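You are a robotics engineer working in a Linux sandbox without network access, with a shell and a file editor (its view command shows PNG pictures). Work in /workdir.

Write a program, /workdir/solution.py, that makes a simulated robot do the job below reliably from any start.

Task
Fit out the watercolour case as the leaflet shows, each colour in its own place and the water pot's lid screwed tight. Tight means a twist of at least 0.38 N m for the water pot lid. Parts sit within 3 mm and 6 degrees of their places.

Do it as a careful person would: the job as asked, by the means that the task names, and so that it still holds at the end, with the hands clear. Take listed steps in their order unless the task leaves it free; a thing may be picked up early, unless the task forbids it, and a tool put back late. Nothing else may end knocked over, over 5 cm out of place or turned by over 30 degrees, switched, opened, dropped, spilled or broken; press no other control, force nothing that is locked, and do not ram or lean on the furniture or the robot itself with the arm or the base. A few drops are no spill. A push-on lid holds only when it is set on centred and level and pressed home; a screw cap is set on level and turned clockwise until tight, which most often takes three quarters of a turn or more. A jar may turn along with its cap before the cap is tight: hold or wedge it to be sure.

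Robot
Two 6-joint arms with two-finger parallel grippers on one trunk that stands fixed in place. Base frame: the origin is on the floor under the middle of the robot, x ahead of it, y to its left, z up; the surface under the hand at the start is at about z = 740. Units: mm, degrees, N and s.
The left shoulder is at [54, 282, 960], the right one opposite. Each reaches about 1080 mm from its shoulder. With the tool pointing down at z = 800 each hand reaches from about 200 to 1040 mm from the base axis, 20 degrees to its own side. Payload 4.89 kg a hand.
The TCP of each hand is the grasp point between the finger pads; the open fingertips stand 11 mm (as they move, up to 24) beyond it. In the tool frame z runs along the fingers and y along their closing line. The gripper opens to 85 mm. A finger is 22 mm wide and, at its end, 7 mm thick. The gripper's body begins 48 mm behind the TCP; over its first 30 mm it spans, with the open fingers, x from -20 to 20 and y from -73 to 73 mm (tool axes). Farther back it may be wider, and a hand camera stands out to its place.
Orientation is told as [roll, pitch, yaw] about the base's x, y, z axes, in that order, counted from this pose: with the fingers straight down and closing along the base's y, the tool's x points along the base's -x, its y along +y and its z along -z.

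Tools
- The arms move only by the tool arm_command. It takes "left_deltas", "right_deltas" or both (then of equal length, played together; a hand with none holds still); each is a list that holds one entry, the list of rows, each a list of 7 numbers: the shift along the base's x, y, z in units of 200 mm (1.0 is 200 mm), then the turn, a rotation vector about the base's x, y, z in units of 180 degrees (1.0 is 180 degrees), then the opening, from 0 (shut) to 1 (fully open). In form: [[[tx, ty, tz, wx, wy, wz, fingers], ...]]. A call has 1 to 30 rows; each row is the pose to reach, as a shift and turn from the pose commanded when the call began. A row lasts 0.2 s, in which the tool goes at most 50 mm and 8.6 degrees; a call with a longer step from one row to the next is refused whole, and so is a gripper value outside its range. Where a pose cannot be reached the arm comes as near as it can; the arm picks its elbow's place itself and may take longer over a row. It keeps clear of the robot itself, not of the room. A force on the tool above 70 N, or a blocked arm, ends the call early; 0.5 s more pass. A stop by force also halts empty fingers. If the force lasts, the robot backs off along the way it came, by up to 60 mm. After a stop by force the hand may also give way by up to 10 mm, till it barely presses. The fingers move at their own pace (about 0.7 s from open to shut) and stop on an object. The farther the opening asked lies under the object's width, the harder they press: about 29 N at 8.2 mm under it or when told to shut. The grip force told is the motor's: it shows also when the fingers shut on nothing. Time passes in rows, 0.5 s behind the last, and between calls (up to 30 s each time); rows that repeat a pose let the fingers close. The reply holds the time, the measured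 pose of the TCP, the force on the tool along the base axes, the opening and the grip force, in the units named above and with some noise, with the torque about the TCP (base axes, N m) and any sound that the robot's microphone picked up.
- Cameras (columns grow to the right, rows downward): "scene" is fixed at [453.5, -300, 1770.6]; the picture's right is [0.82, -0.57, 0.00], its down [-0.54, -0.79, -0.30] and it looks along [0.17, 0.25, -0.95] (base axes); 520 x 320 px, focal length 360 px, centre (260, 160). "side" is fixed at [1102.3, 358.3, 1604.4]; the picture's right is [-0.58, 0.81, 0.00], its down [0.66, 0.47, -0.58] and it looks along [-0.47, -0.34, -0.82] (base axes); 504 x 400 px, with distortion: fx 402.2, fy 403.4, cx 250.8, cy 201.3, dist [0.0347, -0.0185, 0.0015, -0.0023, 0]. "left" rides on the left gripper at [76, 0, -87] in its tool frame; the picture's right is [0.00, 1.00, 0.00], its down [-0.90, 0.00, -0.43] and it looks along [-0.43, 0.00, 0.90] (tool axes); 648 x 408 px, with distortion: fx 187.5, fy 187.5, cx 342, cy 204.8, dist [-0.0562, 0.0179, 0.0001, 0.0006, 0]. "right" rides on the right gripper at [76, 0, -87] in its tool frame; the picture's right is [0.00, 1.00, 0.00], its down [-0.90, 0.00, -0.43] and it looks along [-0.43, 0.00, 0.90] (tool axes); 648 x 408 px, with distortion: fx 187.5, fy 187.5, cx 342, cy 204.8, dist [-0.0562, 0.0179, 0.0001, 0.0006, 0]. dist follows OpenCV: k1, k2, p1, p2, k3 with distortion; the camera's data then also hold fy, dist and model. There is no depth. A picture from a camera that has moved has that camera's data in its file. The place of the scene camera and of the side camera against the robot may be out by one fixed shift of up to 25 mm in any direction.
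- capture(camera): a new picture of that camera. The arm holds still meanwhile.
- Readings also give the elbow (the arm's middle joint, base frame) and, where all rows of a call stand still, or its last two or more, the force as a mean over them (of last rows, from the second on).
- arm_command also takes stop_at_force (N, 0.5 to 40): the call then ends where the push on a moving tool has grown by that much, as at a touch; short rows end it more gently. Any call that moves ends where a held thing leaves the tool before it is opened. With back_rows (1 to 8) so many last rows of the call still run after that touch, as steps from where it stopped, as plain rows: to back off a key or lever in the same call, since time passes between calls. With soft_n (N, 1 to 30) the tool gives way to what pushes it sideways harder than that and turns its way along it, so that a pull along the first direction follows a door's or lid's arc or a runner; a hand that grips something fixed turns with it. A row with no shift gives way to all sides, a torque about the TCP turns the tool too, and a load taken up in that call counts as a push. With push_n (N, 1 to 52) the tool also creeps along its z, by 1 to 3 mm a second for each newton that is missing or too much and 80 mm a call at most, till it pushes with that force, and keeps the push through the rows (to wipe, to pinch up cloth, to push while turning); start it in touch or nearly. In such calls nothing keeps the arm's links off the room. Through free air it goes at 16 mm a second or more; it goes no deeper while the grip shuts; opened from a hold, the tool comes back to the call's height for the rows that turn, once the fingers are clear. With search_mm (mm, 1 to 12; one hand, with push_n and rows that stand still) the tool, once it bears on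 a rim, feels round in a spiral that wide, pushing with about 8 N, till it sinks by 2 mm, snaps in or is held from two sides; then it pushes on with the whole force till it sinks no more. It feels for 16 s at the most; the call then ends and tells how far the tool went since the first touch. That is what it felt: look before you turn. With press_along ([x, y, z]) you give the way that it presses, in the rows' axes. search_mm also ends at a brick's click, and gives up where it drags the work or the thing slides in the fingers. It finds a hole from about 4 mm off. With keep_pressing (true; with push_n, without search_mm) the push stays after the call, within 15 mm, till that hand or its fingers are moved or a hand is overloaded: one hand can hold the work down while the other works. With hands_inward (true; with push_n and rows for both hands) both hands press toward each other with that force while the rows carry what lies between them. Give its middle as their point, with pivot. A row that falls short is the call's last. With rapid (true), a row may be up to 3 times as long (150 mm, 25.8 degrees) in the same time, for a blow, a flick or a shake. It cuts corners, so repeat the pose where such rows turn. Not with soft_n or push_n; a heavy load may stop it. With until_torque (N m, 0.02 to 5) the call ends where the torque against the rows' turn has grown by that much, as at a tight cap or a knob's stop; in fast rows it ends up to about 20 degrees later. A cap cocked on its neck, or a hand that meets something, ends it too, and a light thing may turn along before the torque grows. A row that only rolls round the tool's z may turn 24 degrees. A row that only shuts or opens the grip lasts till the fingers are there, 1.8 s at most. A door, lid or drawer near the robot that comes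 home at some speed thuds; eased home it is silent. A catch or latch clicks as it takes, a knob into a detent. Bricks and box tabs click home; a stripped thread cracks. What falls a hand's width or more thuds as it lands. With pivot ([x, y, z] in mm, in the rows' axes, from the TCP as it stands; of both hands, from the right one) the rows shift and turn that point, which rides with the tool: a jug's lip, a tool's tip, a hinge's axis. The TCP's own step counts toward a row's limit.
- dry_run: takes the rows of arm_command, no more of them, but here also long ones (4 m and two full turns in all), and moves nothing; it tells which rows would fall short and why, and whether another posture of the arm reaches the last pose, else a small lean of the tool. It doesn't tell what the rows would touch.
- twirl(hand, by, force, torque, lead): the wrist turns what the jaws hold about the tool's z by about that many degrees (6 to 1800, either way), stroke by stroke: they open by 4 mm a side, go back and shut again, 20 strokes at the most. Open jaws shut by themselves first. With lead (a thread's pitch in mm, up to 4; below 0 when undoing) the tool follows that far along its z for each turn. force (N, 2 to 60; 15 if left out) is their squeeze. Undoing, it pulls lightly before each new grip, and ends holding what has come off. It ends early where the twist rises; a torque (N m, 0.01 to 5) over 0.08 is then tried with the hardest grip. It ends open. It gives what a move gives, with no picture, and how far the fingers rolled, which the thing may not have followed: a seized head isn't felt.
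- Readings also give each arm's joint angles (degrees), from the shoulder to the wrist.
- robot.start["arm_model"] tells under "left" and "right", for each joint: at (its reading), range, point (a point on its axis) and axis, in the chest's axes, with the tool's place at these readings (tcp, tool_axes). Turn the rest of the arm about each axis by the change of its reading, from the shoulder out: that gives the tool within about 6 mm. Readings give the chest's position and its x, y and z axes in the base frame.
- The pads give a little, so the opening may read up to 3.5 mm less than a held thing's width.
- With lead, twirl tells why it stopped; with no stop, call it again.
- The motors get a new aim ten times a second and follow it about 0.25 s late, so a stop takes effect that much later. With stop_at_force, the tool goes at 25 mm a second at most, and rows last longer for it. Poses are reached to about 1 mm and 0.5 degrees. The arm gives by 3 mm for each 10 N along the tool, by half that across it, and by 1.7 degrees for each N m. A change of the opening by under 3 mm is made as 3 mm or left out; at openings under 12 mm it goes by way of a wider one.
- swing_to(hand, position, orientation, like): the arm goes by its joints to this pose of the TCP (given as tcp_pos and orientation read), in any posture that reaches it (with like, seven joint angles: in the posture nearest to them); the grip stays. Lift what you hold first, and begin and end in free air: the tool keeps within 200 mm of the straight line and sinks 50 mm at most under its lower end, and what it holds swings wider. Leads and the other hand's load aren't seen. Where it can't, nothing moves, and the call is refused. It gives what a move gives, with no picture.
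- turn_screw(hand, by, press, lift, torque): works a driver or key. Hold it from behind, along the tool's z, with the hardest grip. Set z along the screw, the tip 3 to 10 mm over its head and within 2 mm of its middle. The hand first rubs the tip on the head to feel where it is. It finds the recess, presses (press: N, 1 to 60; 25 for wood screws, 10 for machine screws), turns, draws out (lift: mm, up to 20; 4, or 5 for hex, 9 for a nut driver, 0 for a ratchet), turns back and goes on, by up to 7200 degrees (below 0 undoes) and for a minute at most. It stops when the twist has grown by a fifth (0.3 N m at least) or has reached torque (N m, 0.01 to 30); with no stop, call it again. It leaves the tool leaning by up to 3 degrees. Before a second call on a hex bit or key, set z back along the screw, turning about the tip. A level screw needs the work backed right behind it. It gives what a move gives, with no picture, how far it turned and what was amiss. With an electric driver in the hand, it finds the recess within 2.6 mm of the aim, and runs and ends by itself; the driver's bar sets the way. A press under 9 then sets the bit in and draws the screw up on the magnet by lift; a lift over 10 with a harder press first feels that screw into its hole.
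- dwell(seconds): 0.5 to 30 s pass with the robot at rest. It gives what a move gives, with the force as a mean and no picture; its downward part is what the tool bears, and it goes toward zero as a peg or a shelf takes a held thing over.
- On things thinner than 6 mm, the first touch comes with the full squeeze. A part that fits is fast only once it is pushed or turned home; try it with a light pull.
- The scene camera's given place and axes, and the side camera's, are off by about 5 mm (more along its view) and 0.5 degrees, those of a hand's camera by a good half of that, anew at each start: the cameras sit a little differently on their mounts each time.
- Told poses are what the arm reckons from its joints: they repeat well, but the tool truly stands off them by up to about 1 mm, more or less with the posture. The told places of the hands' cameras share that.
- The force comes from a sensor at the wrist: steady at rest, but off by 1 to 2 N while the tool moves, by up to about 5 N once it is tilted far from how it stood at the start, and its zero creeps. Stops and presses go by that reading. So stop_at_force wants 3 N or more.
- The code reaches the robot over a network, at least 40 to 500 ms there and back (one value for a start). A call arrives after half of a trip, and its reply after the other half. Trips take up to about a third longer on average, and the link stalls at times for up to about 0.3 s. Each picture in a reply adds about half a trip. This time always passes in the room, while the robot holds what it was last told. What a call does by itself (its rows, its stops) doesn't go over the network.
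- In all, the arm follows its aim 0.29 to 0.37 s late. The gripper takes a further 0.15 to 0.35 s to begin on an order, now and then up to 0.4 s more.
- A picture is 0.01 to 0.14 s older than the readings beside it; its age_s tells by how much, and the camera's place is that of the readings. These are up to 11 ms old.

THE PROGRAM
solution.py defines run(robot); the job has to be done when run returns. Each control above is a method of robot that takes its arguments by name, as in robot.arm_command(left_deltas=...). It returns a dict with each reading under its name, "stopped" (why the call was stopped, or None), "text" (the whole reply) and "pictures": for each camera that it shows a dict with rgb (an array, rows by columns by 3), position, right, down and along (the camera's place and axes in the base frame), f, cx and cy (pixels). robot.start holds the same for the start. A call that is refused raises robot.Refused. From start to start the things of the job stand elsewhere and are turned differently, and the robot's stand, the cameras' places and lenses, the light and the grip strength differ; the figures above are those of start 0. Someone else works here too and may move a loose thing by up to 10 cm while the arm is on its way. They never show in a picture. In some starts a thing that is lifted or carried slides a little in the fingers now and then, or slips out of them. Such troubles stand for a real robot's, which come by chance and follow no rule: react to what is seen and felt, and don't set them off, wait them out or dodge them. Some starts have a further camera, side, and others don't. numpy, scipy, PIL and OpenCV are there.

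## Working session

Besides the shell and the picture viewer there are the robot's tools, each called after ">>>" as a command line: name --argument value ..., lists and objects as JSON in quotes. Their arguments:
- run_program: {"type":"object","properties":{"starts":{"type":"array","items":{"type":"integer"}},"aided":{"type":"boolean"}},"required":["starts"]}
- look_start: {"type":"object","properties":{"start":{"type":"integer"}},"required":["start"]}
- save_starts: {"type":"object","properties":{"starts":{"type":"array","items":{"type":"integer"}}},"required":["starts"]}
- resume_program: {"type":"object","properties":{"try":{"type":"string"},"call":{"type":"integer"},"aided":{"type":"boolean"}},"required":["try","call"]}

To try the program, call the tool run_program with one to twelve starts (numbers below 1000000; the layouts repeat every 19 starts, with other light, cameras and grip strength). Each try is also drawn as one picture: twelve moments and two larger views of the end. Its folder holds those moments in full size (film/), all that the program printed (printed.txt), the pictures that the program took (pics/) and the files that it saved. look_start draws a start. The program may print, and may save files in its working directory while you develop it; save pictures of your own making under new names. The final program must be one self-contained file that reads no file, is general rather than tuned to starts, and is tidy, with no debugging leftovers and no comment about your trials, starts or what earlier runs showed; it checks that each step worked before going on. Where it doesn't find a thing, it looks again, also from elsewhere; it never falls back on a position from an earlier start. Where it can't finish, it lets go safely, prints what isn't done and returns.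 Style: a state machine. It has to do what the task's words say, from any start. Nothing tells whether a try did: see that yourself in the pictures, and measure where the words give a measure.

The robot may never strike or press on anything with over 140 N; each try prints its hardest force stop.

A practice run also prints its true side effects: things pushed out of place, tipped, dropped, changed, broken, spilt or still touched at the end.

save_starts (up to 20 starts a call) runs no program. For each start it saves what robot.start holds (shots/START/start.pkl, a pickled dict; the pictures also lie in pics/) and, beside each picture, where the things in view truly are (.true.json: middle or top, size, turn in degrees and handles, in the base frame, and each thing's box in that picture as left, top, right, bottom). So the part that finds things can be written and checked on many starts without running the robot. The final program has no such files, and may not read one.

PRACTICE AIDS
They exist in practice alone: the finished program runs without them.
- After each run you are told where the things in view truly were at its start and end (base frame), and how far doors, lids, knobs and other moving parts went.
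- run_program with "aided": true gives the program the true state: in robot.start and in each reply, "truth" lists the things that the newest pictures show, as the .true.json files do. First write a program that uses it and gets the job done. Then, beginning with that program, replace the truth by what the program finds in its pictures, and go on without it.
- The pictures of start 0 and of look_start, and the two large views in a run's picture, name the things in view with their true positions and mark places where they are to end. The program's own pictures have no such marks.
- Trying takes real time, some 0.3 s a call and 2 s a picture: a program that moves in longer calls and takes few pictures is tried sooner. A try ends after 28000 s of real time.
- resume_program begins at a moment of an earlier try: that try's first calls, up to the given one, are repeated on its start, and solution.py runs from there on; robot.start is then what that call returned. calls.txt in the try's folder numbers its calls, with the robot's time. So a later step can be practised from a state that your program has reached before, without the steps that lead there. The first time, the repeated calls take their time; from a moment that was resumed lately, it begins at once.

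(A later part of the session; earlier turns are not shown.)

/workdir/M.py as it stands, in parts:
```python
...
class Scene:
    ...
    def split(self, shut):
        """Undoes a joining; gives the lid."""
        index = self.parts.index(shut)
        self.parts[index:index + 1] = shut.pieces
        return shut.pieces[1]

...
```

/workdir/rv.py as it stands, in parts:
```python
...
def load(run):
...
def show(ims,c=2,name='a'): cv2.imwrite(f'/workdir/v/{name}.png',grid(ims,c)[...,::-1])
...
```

>>> run_program --starts '[250,251,252,253,254,255,256,257,258,259,260,261]' --aided false

```text
start 250: the program ran to its end; ended at 963 s after 506 calls; force stops 0; side effects: none; picture: runs/031_start250/film.png
truly, at the start (base frame, mm): watercolour case middle [715.0, 40.0, 760.0], turned -90.0 degrees; pan rail middle [769.0, -318.0, 753.0], turned -5.0 degrees; white paint pan middle [563.0, 455.0, 756.0], turned -105.0 degrees; yellow paint pan middle [674.0, 359.0, 756.0], turned -149.0 degrees; orange paint pan middle [714.0, 226.0, 756.0], turned 18.0 degrees; red paint pan middle [547.0, 187.0, 756.0], turned 54.0 degrees; pink paint pan middle [693.0, 543.0, 747.0], turned 124.0 degrees; purple paint pan middle [792.0, 297.0, 756.0], turned 131.0 degrees; pan rail middle [650.0, -245.0, 753.0], turned -90.0 degrees; blue paint pan middle [792.0, 249.0, 756.0], turned 84.0 degrees; teal paint pan middle [590.0, 385.0, 756.0], turned -94.0 degrees; green paint pan middle [792.0, 372.0, 756.0], turned 171.0 degrees; beige paint pan middle [522.0, 343.0, 751.0], turned -33.0 degrees; brown paint pan middle [745.0, 479.0, 752.0], turned 121.0 degrees; black paint pan middle [734.0, 294.0, 756.0], turned -141.0 degrees; china mixing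 dish middle [734.0, -394.0, 756.0], turned 128.0 degrees
truly, at the end (base frame, mm): watercolour case middle [714.0, 40.0, 760.0], turned -90.0 degrees; pan rail middle [760.0, 97.0, 761.0], turned 90.0 degrees; white paint pan middle [759.0, 161.0, 767.0], turned -90.0 degrees; yellow paint pan middle [759.0, 136.0, 767.0], turned -90.0 degrees; orange paint pan middle [759.0, 109.0, 767.0], turned -90.0 degrees; red paint pan middle [760.0, 84.0, 767.0], turned 90.0 degrees; pink paint pan middle [760.0, 57.0, 767.0], turned 90.0 degrees; purple paint pan middle [759.0, 32.0, 767.0], turned -90.0 degrees; pan rail middle [698.0, 96.0, 761.0], turned -90.0 degrees; blue paint pan middle [698.0, 161.0, 767.0], turned 90.0 degrees; teal paint pan middle [697.0, 134.0, 767.0], turned -90.0 degrees; green paint pan middle [697.0, 109.0, 767.0], turned 91.0 degrees; beige paint pan middle [698.0, 83.0, 767.0], turned -90.0 degrees; brown paint pan middle [698.0, 58.0, 767.0], turned 91.0 degrees; black paint pan middle [697.0, 31.0, 767.0], turned -90.0 degrees; china mixing dish middle [698.0, -48.0, 764.0], turned -90.0 degrees
The case is fitted out.

start 251: the program ran to its end; ended at 956 s after 493 calls; force stops 0; side effects: none; picture: runs/031_start251/film.png
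truly, at the start (base frame, mm): watercolour case middle [815.0, -10.0, 760.0], turned -90.0 degrees; pan rail middle [669.0, -364.0, 753.0], turned -111.0 degrees; white paint pan middle [720.0, 412.0, 756.0], turned -85.0 degrees; yellow paint pan middle [873.0, 264.0, 756.0], turned 173.0 degrees; orange paint pan middle [799.0, 218.0, 756.0], turned 79.0 degrees; red paint pan middle [620.0, 106.0, 749.0], turned -19.0 degrees; pink paint pan middle [703.0, 475.0, 747.0], turned -4.0 degrees; purple paint pan middle [727.0, 239.0, 756.0], turned -117.0 degrees; pan rail middle [750.0, -295.0, 753.0], turned -90.0 degrees; blue paint pan middle [668.0, 174.0, 756.0], turned -102.0 degrees; teal paint pan middle [724.0, 333.0, 756.0], turned 140.0 degrees; green paint pan middle [822.0, 445.0, 747.0], turned 78.0 degrees; beige paint pan middle [759.0, 455.0, 747.0], turned 67.0 degrees; brown paint pan middle [649.0, 237.0, 756.0], turned -16.0 degrees; black paint pan middle [685.0, 299.0, 756.0], turned -2.0 degrees; china mixing dish middle [891.0, -422.0, 756.0], turned 9.0 degrees
truly, at the end (base frame, mm): watercolour case middle [815.0, -10.0, 760.0], turned -90.0 degrees; pan rail middle [799.0, 46.0, 761.0], turned -90.0 degrees; white paint pan middle [860.0, 110.0, 767.0], turned -90.0 degrees; yellow paint pan middle [860.0, 84.0, 767.0], turned 90.0 degrees; orange paint pan middle [860.0, 58.0, 767.0], turned 90.0 degrees; red paint pan middle [860.0, 33.0, 767.0], turned -90.0 degrees; pink paint pan middle [859.0, 7.0, 767.0], turned -89.0 degrees; purple paint pan middle [860.0, -20.0, 767.0], turned -90.0 degrees; pan rail middle [860.0, 45.0, 761.0], turned 90.0 degrees; blue paint pan middle [799.0, 110.0, 767.0], turned -90.0 degrees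; teal paint pan middle [799.0, 84.0, 767.0], turned 90.0 degrees; green paint pan middle [799.0, 58.0, 767.0], turned 90.0 degrees; beige paint pan middle [799.0, 33.0, 767.0], turned 90.0 degrees; brown paint pan middle [799.0, 6.0, 767.0], turned -90.0 degrees; black paint pan middle [799.0, -19.0, 767.0], turned -90.0 degrees; china mixing dish middle [798.0, -99.0, 764.0], turned 90.0 degrees
The case is fitted out.

start 252: the program ran to its end; ended at 1097 s after 585 calls; force stops 0; side effects: none; picture: runs/031_start252/film.png
truly, at the start (base frame, mm): watercolour case middle [715.0, -10.0, 760.0], turned -90.0 degrees; pan rail middle [580.0, -295.0, 753.0], turned -90.0 degrees; white paint pan middle [521.0, 423.0, 749.0], turned 50.0 degrees; yellow paint pan middle [803.0, 366.0, 756.0], turned -88.0 degrees; orange paint pan middle [732.0, 408.0, 756.0], turned 140.0 degrees; red paint pan middle [770.0, 252.0, 756.0], turned -141.0 degrees; pink paint pan middle [593.0, 351.0, 756.0], turned -55.0 degrees; purple paint pan middle [702.0, 329.0, 756.0], turned -47.0 degrees; pan rail middle [650.0, -295.0, 753.0], turned -90.0 degrees; blue paint pan middle [696.0, 266.0, 756.0], turned 67.0 degrees; teal paint pan middle [531.0, 94.0, 752.0], turned -112.0 degrees; green paint pan middle [532.0, 312.0, 753.0], turned 43.0 degrees; beige paint pan middle [740.0, 497.0, 747.0], turned 74.0 degrees; brown paint pan middle [571.0, 475.0, 747.0], turned 94.0 degrees; black paint pan middle [626.0, 444.0, 749.0], turned -133.0 degrees; china mixing dish middle [669.0, -434.0, 756.0], turned 24.0 degrees
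truly, at the end (base frame, mm): watercolour case middle [715.0, -9.0, 760.0], turned -90.0 degrees; pan rail middle [759.0, 47.0, 761.0], turned -90.0 degrees; white paint pan middle [759.0, 111.0, 767.0], turned -90.0 degrees; yellow paint pan middle [759.0, 86.0, 767.0], turned -90.0 degrees; orange paint pan middle [759.0, 59.0, 767.0], turned 90.0 degrees; red paint pan middle [759.0, 33.0, 767.0], turned -89.0 degrees; pink paint pan middle [759.0, 8.0, 767.0], turned -90.0 degrees; purple paint pan middle [760.0, -18.0, 767.0], turned -90.0 degrees; pan rail middle [698.0, 48.0, 761.0], turned -90.0 degrees; blue paint pan middle [699.0, 112.0, 767.0], turned 90.0 degrees; teal paint pan middle [698.0, 86.0, 767.0], turned -90.0 degrees; green paint pan middle [698.0, 60.0, 767.0], turned 91.0 degrees; beige paint pan middle [698.0, 34.0, 767.0], turned 91.0 degrees; brown paint pan middle [698.0, 9.0, 767.0], turned 91.0 degrees; black paint pan middle [698.0, -17.0, 767.0], turned 91.0 degrees; china mixing dish middle [698.0, -97.0, 764.0], turned 90.0 degrees
Setback with the pink pan: it is not where it was seen
The case is fitted out.

start 253: the program ran to its end; ended at 1278 s after 646 calls; force stops 0; side effects: none; picture: runs/031_start253/film.png
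truly, at the start (base frame, mm): watercolour case middle [815.0, 40.0, 760.0], turned -90.0 degrees; pan rail middle [680.0, -245.0, 753.0], turned -90.0 degrees; white paint pan middle [827.0, 382.0, 756.0], turned 87.0 degrees; yellow paint pan middle [739.0, 523.0, 747.0], turned -63.0 degrees; orange paint pan middle [881.0, 486.0, 749.0], turned -15.0 degrees; red paint pan middle [632.0, 156.0, 753.0], turned -67.0 degrees; pink paint pan middle [641.0, 460.0, 756.0], turned 59.0 degrees; purple paint pan middle [629.0, 329.0, 752.0], turned 38.0 degrees; pan rail middle [760.0, -350.0, 753.0], turned 69.0 degrees; blue paint pan middle [692.0, 176.0, 756.0], turned -149.0 degrees; teal paint pan middle [816.0, 442.0, 756.0], turned 136.0 degrees; green paint pan middle [903.0, 361.0, 756.0], turned -177.0 degrees; beige paint pan middle [715.0, 339.0, 756.0], turned 79.0 degrees; brown paint pan middle [814.0, 283.0, 756.0], turned -79.0 degrees; black paint pan middle [877.0, 427.0, 756.0], turned 136.0 degrees; china mixing dish middle [861.0, -372.0, 756.0], turned -63.0 degrees
truly, at the end (base frame, mm): watercolour case middle [816.0, 40.0, 760.0], turned -90.0 degrees; pan rail middle [861.0, 96.0, 761.0], turned -90.0 degrees; white paint pan middle [861.0, 160.0, 767.0], turned 90.0 degrees; yellow paint pan middle [859.0, 135.0, 769.0], turned -94.0 degrees; orange paint pan middle [861.0, 108.0, 767.0], turned 90.0 degrees; red paint pan middle [861.0, 82.0, 767.0], turned -90.0 degrees; pink paint pan middle [861.0, 57.0, 767.0], turned 90.0 degrees; purple paint pan middle [861.0, 31.0, 767.0], turned 90.0 degrees; pan rail middle [800.0, 95.0, 761.0], turned 90.0 degrees; blue paint pan middle [800.0, 160.0, 767.0], turned -90.0 degrees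; teal paint pan middle [800.0, 134.0, 767.0], turned 90.0 degrees; green paint pan middle [800.0, 108.0, 767.0], turned 89.0 degrees; beige paint pan middle [800.0, 82.0, 767.0], turned 90.0 degrees; brown paint pan middle [800.0, 56.0, 767.0], turned -90.0 degrees; black paint pan middle [800.0, 31.0, 767.0], turned 90.0 degrees; china mixing dish middle [799.0, -48.0, 764.0], turned -90.0 degrees
Setback with the back rail: it does not go into its seat
Setback with the yellow pan: stopped in row 13 (left hand): the held thing left the tool; the commanded pose is now the measured one
Setback with the yellow pan: no way to take it
Setback with the yellow pan: no way to take it
Setback with the yellow pan: no way to take it
Setback with the yellow pan: no way to take it
Setback with the yellow pan: no way to take it
Setback with the brush: the grip missed
Setback with the yellow pan: no way to take it
Setback with the yellow pan: no way to take it
The case is fitted out.

start 254: the program ran to its end; ended at 1027 s after 535 calls; force stops 0; side effects: none; picture: runs/031_start254/film.png
truly, at the start (base frame, mm): watercolour case middle [665.0, -10.0, 760.0], turned -90.0 degrees; pan rail middle [530.0, -295.0, 753.0], turned -90.0 degrees; white paint pan middle [769.0, 186.0, 756.0], turned -101.0 degrees; yellow paint pan middle [561.0, 343.0, 756.0], turned 6.0 degrees; orange paint pan middle [663.0, 409.0, 756.0], turned 30.0 degrees; red paint pan middle [561.0, 229.0, 756.0], turned 69.0 degrees; pink paint pan middle [500.0, 329.0, 756.0], turned -80.0 degrees; purple paint pan middle [616.0, 425.0, 754.0], turned -129.0 degrees; pan rail middle [600.0, -295.0, 753.0], turned -90.0 degrees; blue paint pan middle [630.0, 274.0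, 756.0], turned -84.0 degrees; teal paint pan middle [485.0, 285.0, 754.0], turned -120.0 degrees; green paint pan middle [553.0, 439.0, 747.0], turned -176.0 degrees; beige paint pan middle [728.0, 411.0, 756.0], turned -81.0 degrees; brown paint pan middle [672.0, 462.0, 747.0], turned 157.0 degrees; black paint pan middle [722.0, 318.0, 756.0], turned -87.0 degrees; china mixing dish middle [673.0, -409.0, 756.0], turned -30.0 degrees
truly, at the end (base frame, mm): watercolour case middle [665.0, -10.0, 760.0], turned -90.0 degrees; pan rail middle [711.0, 46.0, 761.0], turned -90.0 degrees; white paint pan middle [710.0, 110.0, 767.0], turned 90.0 degrees; yellow paint pan middle [710.0, 85.0, 767.0], turned -90.0 degrees; orange paint pan middle [711.0, 58.0, 767.0], turned 90.0 degrees; red paint pan middle [711.0, 33.0, 767.0], turned 90.0 degrees; pink paint pan middle [710.0, 7.0, 767.0], turned -89.0 degrees; purple paint pan middle [710.0, -19.0, 767.0], turned -90.0 degrees; pan rail middle [649.0, 46.0, 761.0], turned -90.0 degrees; blue paint pan middle [650.0, 110.0, 767.0], turned -90.0 degrees; teal paint pan middle [649.0, 84.0, 767.0], turned -90.0 degrees; green paint pan middle [649.0, 59.0, 767.0], turned -90.0 degrees; beige paint pan middle [650.0, 33.0, 767.0], turned -90.0 degrees; brown paint pan middle [650.0, 8.0, 767.0], turned 90.0 degrees; black paint pan middle [650.0, -19.0, 767.0], turned -90.0 degrees; china mixing dish middle [649.0, -98.0, 764.0], turned 90.0 degrees
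The case is fitted out.

start 255: the program ran to its end; ended at 1041 s after 582 calls; force stops 0; side effects: none; picture: runs/031_start255/film.png
truly, at the start (base frame, mm): watercolour case middle [815.0, 40.0, 760.0], turned -90.0 degrees; pan rail middle [689.0, -296.0, 753.0], turned -96.0 degrees; white paint pan middle [645.0, 433.0, 756.0], turned 141.0 degrees; yellow paint pan middle [679.0, 158.0, 756.0], turned -103.0 degrees; orange paint pan middle [897.0, 227.0, 756.0], turned 104.0 degrees; red paint pan middle [728.0, 279.0, 756.0], turned -137.0 degrees; pink paint pan middle [753.0, 348.0, 756.0], turned -176.0 degrees; purple paint pan middle [866.0, 372.0, 756.0], turned -109.0 degrees; pan rail middle [750.0, -245.0, 753.0], turned -90.0 degrees; blue paint pan middle [799.0, 329.0, 756.0], turned 176.0 degrees; teal paint pan middle [837.0, 476.0, 754.0], turned -45.0 degrees; green paint pan middle [647.0, 271.0, 756.0], turned 167.0 degrees; beige paint pan middle [643.0, 488.0, 747.0], turned 81.0 degrees; brown paint pan middle [628.0, 319.0, 747.0], turned 0.0 degrees; black paint pan middle [890.0, 433.0, 756.0], turned -13.0 degrees; china mixing dish middle [831.0, -351.0, 756.0], turned 100.0 degrees
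truly, at the end (base frame, mm): watercolour case middle [813.0, 39.0, 760.0], turned -90.0 degrees; pan rail middle [798.0, 95.0, 761.0], turned -90.0 degrees; white paint pan middle [859.0, 160.0, 767.0], turned 90.0 degrees; yellow paint pan middle [859.0, 134.0, 767.0], turned -91.0 degrees; orange paint pan middle [859.0, 108.0, 767.0], turned 90.0 degrees; red paint pan middle [859.0, 82.0, 767.0], turned -90.0 degrees; pink paint pan middle [859.0, 56.0, 767.0], turned 89.0 degrees; purple paint pan middle [858.0, 30.0, 767.0], turned -91.0 degrees; pan rail middle [859.0, 95.0, 761.0], turned 90.0 degrees; blue paint pan middle [799.0, 160.0, 767.0], turned 89.0 degrees; teal paint pan middle [799.0, 134.0, 767.0], turned -91.0 degrees; green paint pan middle [798.0, 108.0, 767.0], turned 90.0 degrees; beige paint pan middle [798.0, 82.0, 767.0], turned 90.0 degrees; brown paint pan middle [798.0, 56.0, 767.0], turned -90.0 degrees; black paint pan middle [798.0, 30.0, 767.0], turned -90.0 degrees; china mixing dish middle [796.0, -49.0, 764.0], turned -90.0 degrees
Setback with the red pan: it does not go into its seat
Setback with the dish: it does not go into its seat
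Setback with the dish: it does not go into its seat
The case is fitted out.

start 256: the program ran to its end; ended at 1014 s after 567 calls; force stops 0; side effects: none; picture: runs/031_start256/film.png
truly, at the start (base frame, mm): watercolour case middle [715.0, -160.0, 760.0], turned -90.0 degrees; pan rail middle [580.0, -445.0, 753.0], turned -90.0 degrees; white paint pan middle [772.0, 132.0, 756.0], turned 115.0 degrees; yellow paint pan middle [625.0, 41.0, 756.0], turned 71.0 degrees; orange paint pan middle [738.0, 343.0, 747.0], turned 170.0 degrees; red paint pan middle [571.0, 54.0, 756.0], turned 5.0 degrees; pink paint pan middle [523.0, 137.0, 749.0], turned 36.0 degrees; purple paint pan middle [734.0, 63.0, 756.0], turned 133.0 degrees; pan rail middle [650.0, -445.0, 753.0], turned -90.0 degrees; blue paint pan middle [564.0, -20.0, 756.0], turned -173.0 degrees; teal paint pan middle [739.0, 209.0, 756.0], turned 30.0 degrees; green paint pan middle [595.0, 157.0, 756.0], turned -168.0 degrees; beige paint pan middle [701.0, 156.0, 756.0], turned -125.0 degrees; brown paint pan middle [559.0, 264.0, 756.0], turned -137.0 degrees; black paint pan middle [519.0, 203.0, 749.0], turned -94.0 degrees; china mixing dish middle [782.0, -423.0, 756.0], turned 121.0 degrees
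truly, at the end (base frame, mm): watercolour case middle [715.0, -160.0, 760.0], turned -90.0 degrees; pan rail middle [699.0, -104.0, 761.0], turned -90.0 degrees; white paint pan middle [761.0, -40.0, 767.0], turned 89.0 degrees; yellow paint pan middle [760.0, -66.0, 767.0], turned 91.0 degrees; orange paint pan middle [760.0, -92.0, 767.0], turned 90.0 degrees; red paint pan middle [760.0, -118.0, 767.0], turned -90.0 degrees; pink paint pan middle [760.0, -144.0, 767.0], turned -90.0 degrees; purple paint pan middle [760.0, -169.0, 767.0], turned 89.0 degrees; pan rail middle [760.0, -104.0, 761.0], turned -90.0 degrees; blue paint pan middle [699.0, -40.0, 767.0], turned 90.0 degrees; teal paint pan middle [699.0, -66.0, 767.0], turned -90.0 degrees; green paint pan middle [699.0, -92.0, 767.0], turned -90.0 degrees; beige paint pan middle [700.0, -118.0, 767.0], turned -90.0 degrees; brown paint pan middle [699.0, -144.0, 767.0], turned -90.0 degrees; black paint pan middle [699.0, -169.0, 767.0], turned -90.0 degrees; china mixing dish middle [698.0, -248.0, 764.0], turned 90.0 degrees
The case is fitted out.

start 257: the program ran to its end; ended at 1051 s after 526 calls; force stops 0; side effects: none; picture: runs/031_start257/film.png
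truly, at the start (base frame, mm): watercolour case middle [665.0, 40.0, 760.0], turned -90.0 degrees; pan rail middle [499.0, -294.0, 753.0], turned -101.0 degrees; white paint pan middle [563.0, 464.0, 756.0], turned 34.0 degrees; yellow paint pan middle [651.0, 393.0, 756.0], turned 106.0 degrees; orange paint pan middle [591.0, 516.0, 747.0], turned -18.0 degrees; red paint pan middle [642.0, 344.0, 756.0], turned 117.0 degrees; pink paint pan middle [493.0, 386.0, 756.0], turned 163.0 degrees; purple paint pan middle [745.0, 545.0, 747.0], turned -87.0 degrees; pan rail middle [606.0, -349.0, 753.0], turned 75.0 degrees; blue paint pan middle [514.0, 437.0, 756.0], turned -167.0 degrees; teal paint pan middle [690.0, 515.0, 747.0], turned -84.0 degrees; green paint pan middle [579.0, 340.0, 756.0], turned -12.0 degrees; beige paint pan middle [601.0, 273.0, 756.0], turned -161.0 degrees; brown paint pan middle [724.0, 462.0, 756.0], turned 33.0 degrees; black paint pan middle [513.0, 197.0, 756.0], turned -79.0 degrees; china mixing dish middle [728.0, -377.0, 756.0], turned -120.0 degrees
truly, at the end (base frame, mm): watercolour case middle [665.0, 40.0, 760.0], turned -90.0 degrees; pan rail middle [710.0, 96.0, 761.0], turned -90.0 degrees; white paint pan middle [710.0, 160.0, 767.0], turned -89.0 degrees; yellow paint pan middle [709.0, 134.0, 767.0], turned 91.0 degrees; orange paint pan middle [709.0, 108.0, 767.0], turned -90.0 degrees; red paint pan middle [710.0, 82.0, 767.0], turned 91.0 degrees; pink paint pan middle [710.0, 57.0, 767.0], turned 91.0 degrees; purple paint pan middle [710.0, 31.0, 767.0], turned 90.0 degrees; pan rail middle [648.0, 96.0, 761.0], turned 90.0 degrees; blue paint pan middle [648.0, 161.0, 767.0], turned 91.0 degrees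; teal paint pan middle [648.0, 135.0, 767.0], turned -89.0 degrees; green paint pan middle [648.0, 108.0, 767.0], turned -90.0 degrees; beige paint pan middle [648.0, 83.0, 767.0], turned -90.0 degrees; brown paint pan middle [649.0, 58.0, 767.0], turned 90.0 degrees; black paint pan middle [648.0, 31.0, 767.0], turned -89.0 degrees; china mixing dish middle [648.0, -49.0, 764.0], turned -90.0 degrees
Setback with the brush: it does not go into its seat
The case is fitted out.

start 258: the program ran to its end; ended at 917 s after 512 calls; force stops 0; side effects: none; picture: runs/031_start258/film.png
truly, at the start (base frame, mm): watercolour case middle [715.0, 40.0, 760.0], turned -90.0 degrees; pan rail middle [578.0, -314.0, 753.0], turned 80.0 degrees; white paint pan middle [749.0, 248.0, 756.0], turned 116.0 degrees; yellow paint pan middle [562.0, 210.0, 756.0], turned 115.0 degrees; orange paint pan middle [529.0, 423.0, 752.0], turned 109.0 degrees; red paint pan middle [799.0, 508.0, 747.0], turned -169.0 degrees; pink paint pan middle [712.0, 426.0, 756.0], turned -132.0 degrees; purple paint pan middle [667.0, 292.0, 756.0], turned 160.0 degrees; pan rail middle [650.0, -245.0, 753.0], turned -90.0 degrees; blue paint pan middle [622.0, 541.0, 747.0], turned -95.0 degrees; teal paint pan middle [568.0, 164.0, 756.0], turned 45.0 degrees; green paint pan middle [576.0, 256.0, 756.0], turned 98.0 degrees; beige paint pan middle [687.0, 541.0, 747.0], turned 48.0 degrees; brown paint pan middle [785.0, 437.0, 756.0], turned 124.0 degrees; black paint pan middle [713.0, 296.0, 756.0], turned 97.0 degrees; china mixing dish middle [752.0, -360.0, 756.0], turned -94.0 degrees
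truly, at the end (base frame, mm): watercolour case middle [715.0, 40.0, 760.0], turned -90.0 degrees; pan rail middle [699.0, 96.0, 761.0], turned 90.0 degrees; white paint pan middle [760.0, 160.0, 767.0], turned 90.0 degrees; yellow paint pan middle [759.0, 134.0, 767.0], turned 91.0 degrees; orange paint pan middle [760.0, 109.0, 767.0], turned 90.0 degrees; red paint pan middle [760.0, 82.0, 767.0], turned 90.0 degrees; pink paint pan middle [760.0, 57.0, 767.0], turned -90.0 degrees; purple paint pan middle [760.0, 31.0, 767.0], turned 90.0 degrees; pan rail middle [760.0, 96.0, 761.0], turned -90.0 degrees; blue paint pan middle [699.0, 160.0, 767.0], turned -90.0 degrees; teal paint pan middle [699.0, 134.0, 767.0], turned 90.0 degrees; green paint pan middle [698.0, 108.0, 767.0], turned 90.0 degrees; beige paint pan middle [698.0, 83.0, 767.0], turned 90.0 degrees; brown paint pan middle [698.0, 57.0, 767.0], turned -90.0 degrees; black paint pan middle [698.0, 31.0, 767.0], turned 90.0 degrees; china mixing dish middle [698.0, -48.0, 764.0], turned -90.0 degrees
Setback with the front rail: stopped in row 8 (right hand): the held thing left the tool; the commanded pose is now the measured one
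The case is fitted out.

start 259: the program ran to its end; ended at 984 s after 551 calls; force stops 0; side effects: none; picture: runs/031_start259/film.png
truly, at the start (base frame, mm): watercolour case middle [665.0, -60.0, 760.0], turned -90.0 degrees; pan rail middle [530.0, -345.0, 753.0], turned -90.0 degrees; white paint pan middle [668.0, 164.0, 756.0], turned -1.0 degrees; yellow paint pan middle [475.0, 268.0, 747.0], turned 23.0 degrees; orange paint pan middle [538.0, 314.0, 756.0], turned -64.0 degrees; red paint pan middle [587.0, 139.0, 756.0], turned 56.0 degrees; pink paint pan middle [643.0, 386.0, 751.0], turned 164.0 degrees; purple paint pan middle [481.0, 34.0, 752.0], turned 53.0 degrees; pan rail middle [599.0, -322.0, 753.0], turned 103.0 degrees; blue paint pan middle [740.0, 381.0, 747.0], turned 89.0 degrees; teal paint pan middle [710.0, 271.0, 756.0], turned 32.0 degrees; green paint pan middle [743.0, 324.0, 756.0], turned 94.0 degrees; beige paint pan middle [555.0, 207.0, 756.0], turned 177.0 degrees; brown paint pan middle [651.0, 116.0, 756.0], turned 91.0 degrees; black paint pan middle [483.0, 389.0, 747.0], turned -48.0 degrees; china mixing dish middle [662.0, -471.0, 756.0], turned -177.0 degrees
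truly, at the end (base frame, mm): watercolour case middle [665.0, -60.0, 760.0], turned -90.0 degrees; pan rail middle [649.0, -4.0, 761.0], turned -90.0 degrees; white paint pan middle [710.0, 60.0, 767.0], turned 90.0 degrees; yellow paint pan middle [710.0, 34.0, 767.0], turned 90.0 degrees; orange paint pan middle [710.0, 9.0, 767.0], turned -90.0 degrees; red paint pan middle [710.0, -17.0, 767.0], turned 90.0 degrees; pink paint pan middle [710.0, -43.0, 767.0], turned 90.0 degrees; purple paint pan middle [710.0, -69.0, 767.0], turned 90.0 degrees; pan rail middle [710.0, -4.0, 761.0], turned 90.0 degrees; blue paint pan middle [649.0, 60.0, 767.0], turned 90.0 degrees; teal paint pan middle [650.0, 35.0, 767.0], turned -90.0 degrees; green paint pan middle [649.0, 9.0, 767.0], turned 90.0 degrees; beige paint pan middle [649.0, -17.0, 767.0], turned 90.0 degrees; brown paint pan middle [649.0, -43.0, 767.0], turned 91.0 degrees; black paint pan middle [649.0, -68.0, 767.0], turned -90.0 degrees; china mixing dish middle [648.0, -148.0, 764.0], turned -90.0 degrees
The case is fitted out.

start 260: the program ran to its end; ended at 1197 s after 626 calls; force stops 0; side effects: none; picture: runs/031_start260/film.png
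truly, at the start (base frame, mm): watercolour case middle [815.0, -160.0, 760.0], turned -90.0 degrees; pan rail middle [715.0, -581.0, 753.0], turned 13.0 degrees; white paint pan middle [850.0, 315.0, 747.0], turned 133.0 degrees; yellow paint pan middle [651.0, -22.0, 756.0], turned 168.0 degrees; orange paint pan middle [765.0, 180.0, 756.0], turned -74.0 degrees; red paint pan middle [823.0, 24.0, 756.0], turned 171.0 degrees; pink paint pan middle [666.0, 47.0, 756.0], turned -76.0 degrees; purple paint pan middle [669.0, 261.0, 756.0], turned -22.0 degrees; pan rail middle [706.0, -447.0, 753.0], turned 82.0 degrees; blue paint pan middle [799.0, 290.0, 747.0], turned 107.0 degrees; teal paint pan middle [731.0, 33.0, 756.0], turned 51.0 degrees; green paint pan middle [842.0, 161.0, 756.0], turned 15.0 degrees; beige paint pan middle [890.0, 21.0, 756.0], turned -111.0 degrees; brown paint pan middle [825.0, 103.0, 756.0], turned -52.0 degrees; black paint pan middle [895.0, 148.0, 756.0], turned 126.0 degrees; china mixing dish middle [874.0, -517.0, 756.0], turned -177.0 degrees
truly, at the end (base frame, mm): watercolour case middle [815.0, -160.0, 760.0], turned -90.0 degrees; pan rail middle [860.0, -105.0, 761.0], turned 90.0 degrees; white paint pan middle [860.0, -40.0, 767.0], turned 90.0 degrees; yellow paint pan middle [860.0, -66.0, 767.0], turned 90.0 degrees; orange paint pan middle [860.0, -92.0, 767.0], turned 90.0 degrees; red paint pan middle [859.0, -118.0, 767.0], turned 90.0 degrees; pink paint pan middle [860.0, -144.0, 767.0], turned -90.0 degrees; purple paint pan middle [860.0, -169.0, 767.0], turned 91.0 degrees; pan rail middle [799.0, -105.0, 761.0], turned 90.0 degrees; blue paint pan middle [799.0, -40.0, 767.0], turned 90.0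 degrees; teal paint pan middle [799.0, -67.0, 767.0], turned 90.0 degrees; green paint pan middle [799.0, -92.0, 767.0], turned 90.0 degrees; beige paint pan middle [798.0, -118.0, 767.0], turned -90.0 degrees; brown paint pan middle [798.0, -144.0, 767.0], turned 90.0 degrees; black paint pan middle [798.0, -170.0, 767.0], turned 90.0 degrees; china mixing dish middle [798.0, -248.0, 764.0], turned -91.0 degrees
Setback with the beige pan: stopped in row 9 (right hand): the held thing left the tool; the commanded pose is now the measured one
Setback with the dish: it does not go into its seat
Setback with the water pot: stopped in row 9 (right hand): the held thing left the tool; the commanded pose is now the measured one
The case is fitted out.

start 261: the program ran to its end; ended at 1143 s after 540 calls; force stops 0; side effects: none; picture: runs/031_start261/film.png
truly, at the start (base frame, mm): watercolour case middle [815.0, -10.0, 760.0], turned -90.0 degrees; pan rail middle [679.0, -354.0, 753.0], turned -94.0 degrees; white paint pan middle [723.0, 201.0, 756.0], turned -77.0 degrees; yellow paint pan middle [687.0, 313.0, 756.0], turned -147.0 degrees; orange paint pan middle [787.0, 384.0, 756.0], turned 100.0 degrees; red paint pan middle [613.0, 339.0, 747.0], turned 11.0 degrees; pink paint pan middle [767.0, 496.0, 747.0], turned 124.0 degrees; purple paint pan middle [865.0, 377.0, 756.0], turned 42.0 degrees; pan rail middle [750.0, -295.0, 753.0], turned -90.0 degrees; blue paint pan middle [810.0, 237.0, 756.0], turned 21.0 degrees; teal paint pan middle [818.0, 440.0, 747.0], turned 147.0 degrees; green paint pan middle [676.0, 142.0, 756.0], turned 139.0 degrees; beige paint pan middle [819.0, 291.0, 756.0], turned 118.0 degrees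; brown paint pan middle [724.0, 410.0, 756.0], turned -147.0 degrees; black paint pan middle [626.0, 240.0, 751.0], turned 102.0 degrees; china mixing dish middle [894.0, -399.0, 756.0], turned -1.0 degrees
truly, at the end (base frame, mm): watercolour case middle [815.0, -10.0, 760.0], turned -90.0 degrees; pan rail middle [799.0, 46.0, 761.0], turned -90.0 degrees; white paint pan middle [860.0, 109.0, 767.0], turned -90.0 degrees; yellow paint pan middle [860.0, 84.0, 767.0], turned -90.0 degrees; orange paint pan middle [860.0, 58.0, 767.0], turned 90.0 degrees; red paint pan middle [860.0, 32.0, 767.0], turned -90.0 degrees; pink paint pan middle [860.0, 6.0, 767.0], turned 90.0 degrees; purple paint pan middle [860.0, -19.0, 767.0], turned -90.0 degrees; pan rail middle [860.0, 45.0, 761.0], turned 90.0 degrees; blue paint pan middle [799.0, 110.0, 767.0], turned 90.0 degrees; teal paint pan middle [799.0, 84.0, 767.0], turned -89.0 degrees; green paint pan middle [800.0, 58.0, 767.0], turned 90.0 degrees; beige paint pan middle [800.0, 33.0, 767.0], turned 91.0 degrees; brown paint pan middle [799.0, 6.0, 767.0], turned -90.0 degrees; black paint pan middle [799.0, -19.0, 767.0], turned 90.0 degrees; china mixing dish middle [799.0, -98.0, 764.0], turned 90.0 degrees
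The case is fitted out.
```

```bash
cd /workdir && ls runs/031_start253 runs/031_start253/film && ls runs/031_start253/pics | tail -30 && tail -12 runs/031_start253/calls.txt | cut -c1-200; cat runs/031_start253/printed.txt; cat rv.py
```

```text
runs/031_start253:
calls.txt
film
film.png
pics
printed.txt
solution.py

runs/031_start253/film:
00_0s.png
01_39s.png
02_81s.png
03_128s.png
04_203s.png
05_282s.png
06_453s.png
07_624s.png
08_818s.png
09_961s.png
10_1126s.png
11_1278s.png
673_left.json
673_left.png
675_left.json
675_left.png
677_left.json
677_left.png
679_left.json
679_left.png
681_left.json
681_left.png
683_left.json
683_left.png
685_left.json
685_left.png
688_left.json
688_left.png
690_left.json
690_left.png
692_left.json
692_left.png
694_left.json
694_left.png
696_left.json
696_left.png
698_left.json
698_left.png
700_left.json
700_left.png
702_left.json
702_left.png
635 1259.7 s capture
636 1262.2 s arm_command
637 1262.4 s capture
638 1265.9 s arm_command
639 1266.1 s capture
640 1267.9 s arm_command
641 1268.1 s capture
642 1269.7 s arm_command
643 1269.8 s capture
644 1271.6 s arm_command
645 1271.8 s capture
646 1278.0 s arm_command
Setback with the back rail: it does not go into its seat
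Setback with the yellow pan: stopped in row 13 (left hand): the held thing left the tool; the commanded pose is now the measured one
Setback with the yellow pan: no way to take it
Setback with the yellow pan: no way to take it
Setback with the yellow pan: no way to take it
Setback with the yellow pan: no way to take it
Setback with the yellow pan: no way to take it
Setback with the brush: the grip missed
Setback with the yellow pan: no way to take it
Setback with the yellow pan: no way to take it
The case is fitted out.
from dev import *
from PIL import Image
class Lazy(dict):
    def __missing__(e,k):
        assert k=='view'
        p=dict(e['pic']); p['rgb']=np.array(Image.open(e['file']).convert('RGB'))
        return View(p,e['mount'],moved(e['tool'],finger_blocks(e['width'])+palm_blocks(e['width'])),e['wood'])
def load(run):
    V=pickle.load(open(f'/workdir/runs/{run}/V.pkl','rb')); out={}
    fs=sorted((f for f in glob.glob(f'/workdir/runs/{run}/pics/*.png') if '/000_' not in f),key=lambda f:int(f.split('/')[-1].split('_')[0]))
    fs=[f for f in fs if 'left' in f or 'right' in f][-len(V):]
    for e,f in zip(V,fs):
        assert e['hand'] in f; out[e['n']]=Lazy(e,file=f)
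    for h in ('left','right'):
        L=[e for e in out.values() if e['hand']==h]
        for e in L: e['wood'],e['mount']=L[-1]['wood'],L[-1]['mount']
    return out
def show(ims,c=2,name='a'): cv2.imwrite(f'/workdir/v/{name}.png',grid(ims,c)[...,::-1])
def tpose(t):
    return t
def plot(xs,ys,title='',lo=0,hi=255,w=300,h=220,mean=True):
    im=np.full((h,w,3),255,np.uint8); X_=((xs-xs[0])/(xs[-1]-xs[0])*(w-1)); rng=np.random.default_rng(1)
    for g in np.arange(np.ceil(xs[0]),xs[-1],2): cv2.line(im,(int(np.interp(g,xs,X_)),0),(int(np.interp(g,xs,X_)),h),(150,150,150) if g==0 else (230,230,230),1)
    f=lambda y:np.c_[X_,(hi-y)/(hi-lo)*h].round().astype(np.int32)
    for y in ys[::max(1,len(ys)//20)]: cv2.polylines(im,[f(y)],False,[int(c) for c in rng.integers(60,230,3)],1,cv2.LINE_AA)
    if len(ys) and mean: cv2.polylines(im,[f(np.mean(ys,0))],False,(0,0,0),2,cv2.LINE_AA)
    cv2.putText(im,title,(3,h-5),0,.45,(0,0,0),1); im[:,0]=0; im[0]=0; return im
def crop(v,point,blocks=(),s=3,r=50):
    c=v.project(np.array(point,float))[0].astype(int).clip(0,[647,407])
    im=wire(v,blocks,s); return np.pad(im,((r*s,r*s),(r*s,r*s),(0,0)))[c[1]*s:c[1]*s+2*r*s,c[0]*s:c[0]*s+2*r*s]
```

View /workdir/runs/031_start253/film.png

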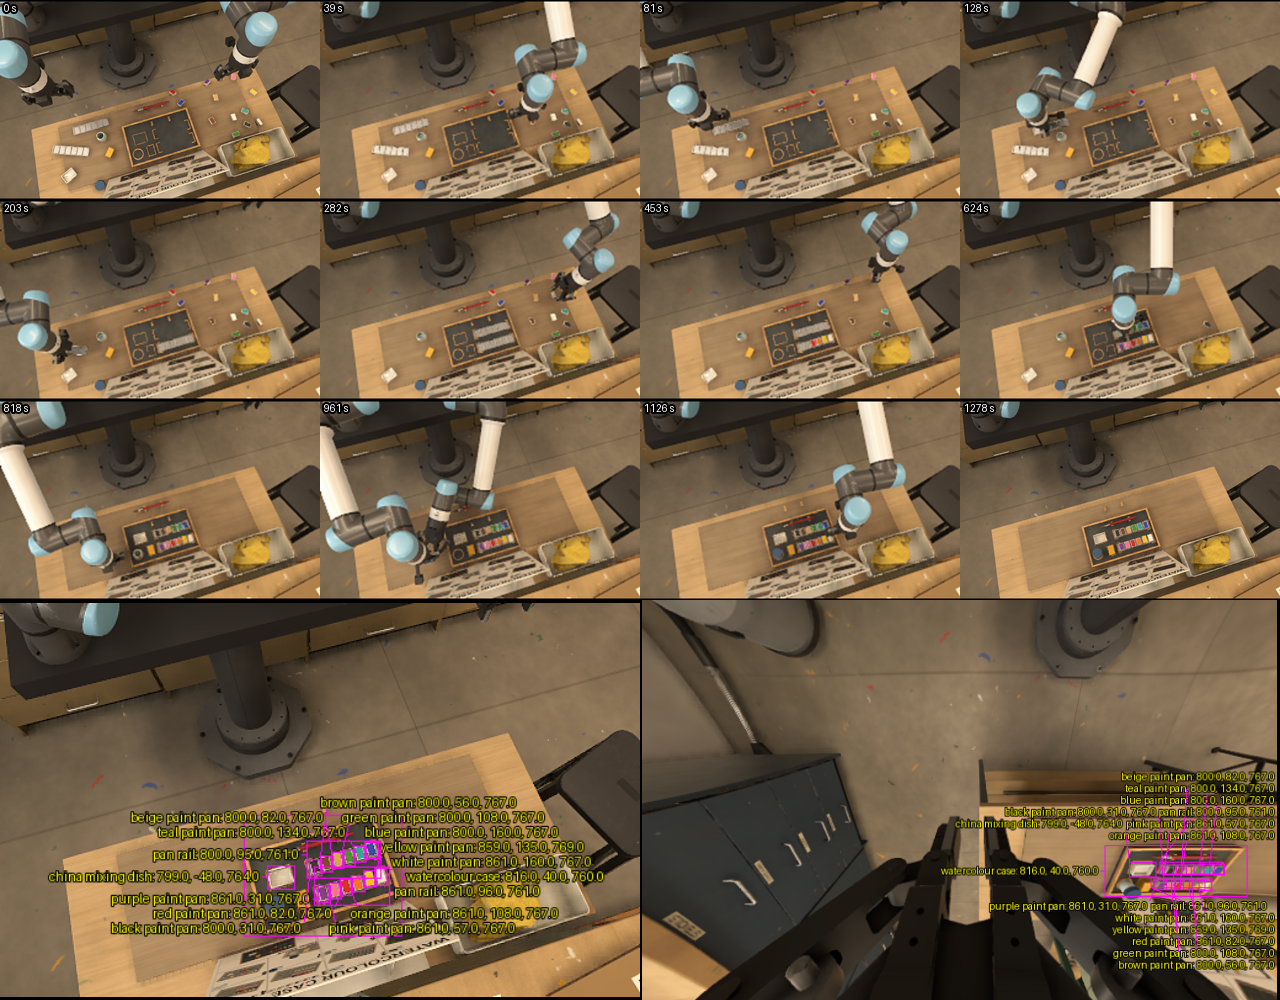

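```bash
cd /workdir && export OMP_NUM_THREADS=1 && cat runs/031_start253/pics/702_left.json | head -c 900; cat > fin.py <<'E'
from rv import *
import json
def pics(run):
    return sorted((f for f in glob.glob(f'/workdir/runs/{run}/pics/*.png') if 'left' in f or 'right' in f),key=lambda f:int(f.split('/')[-1].split('_')[0]))
def zoom(f,point,r=30,s=6):
    j=json.load(open(f[:-4]+'.json')); im=np.array(Image.open(f).convert('RGB'))
    d=np.array(point,float)-j['position']; R=np.array([j['right'],j['down'],j['along']]); q=R@d
    c=(q[:2]/q[2]*j['f']+[j['cx'],j['cy']]).astype(int).clip(0,[647,407])
    im=np.pad(im,((r,r),(r,r),(0,0)))[c[1]:c[1]+2*r,c[0]:c[0]+2*r]
    im=cv2.resize(im,None,fx=s,fy=s,interpolation=cv2.INTER_CUBIC); cv2.putText(im,f.split('/')[-3][-3:]+' '+f.split('/')[-1][:-4],(3,14),0,.5,(255,255,255),1); return im
E
python - <<'E'
from fin import *
show([zoom(f,[860,134,770],32,5) for f in pics('031_start253')[-12:]],4)
E
```

```text
{"position": [791.0, -25.8, 939.6], "right": [-0.004, 1.0, -0.0024], "down": [0.8383, 0.0047, 0.5453], "along": [0.5453, 0.0002, -0.8383], "f": 187.5, "cx": 342.0, "cy": 204.8, "fy": 187.5, "dist": [-0.0562, 0.0179, 0.0001, 0.0006, 0], "model": "radial", "age_s": 0.035}
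```

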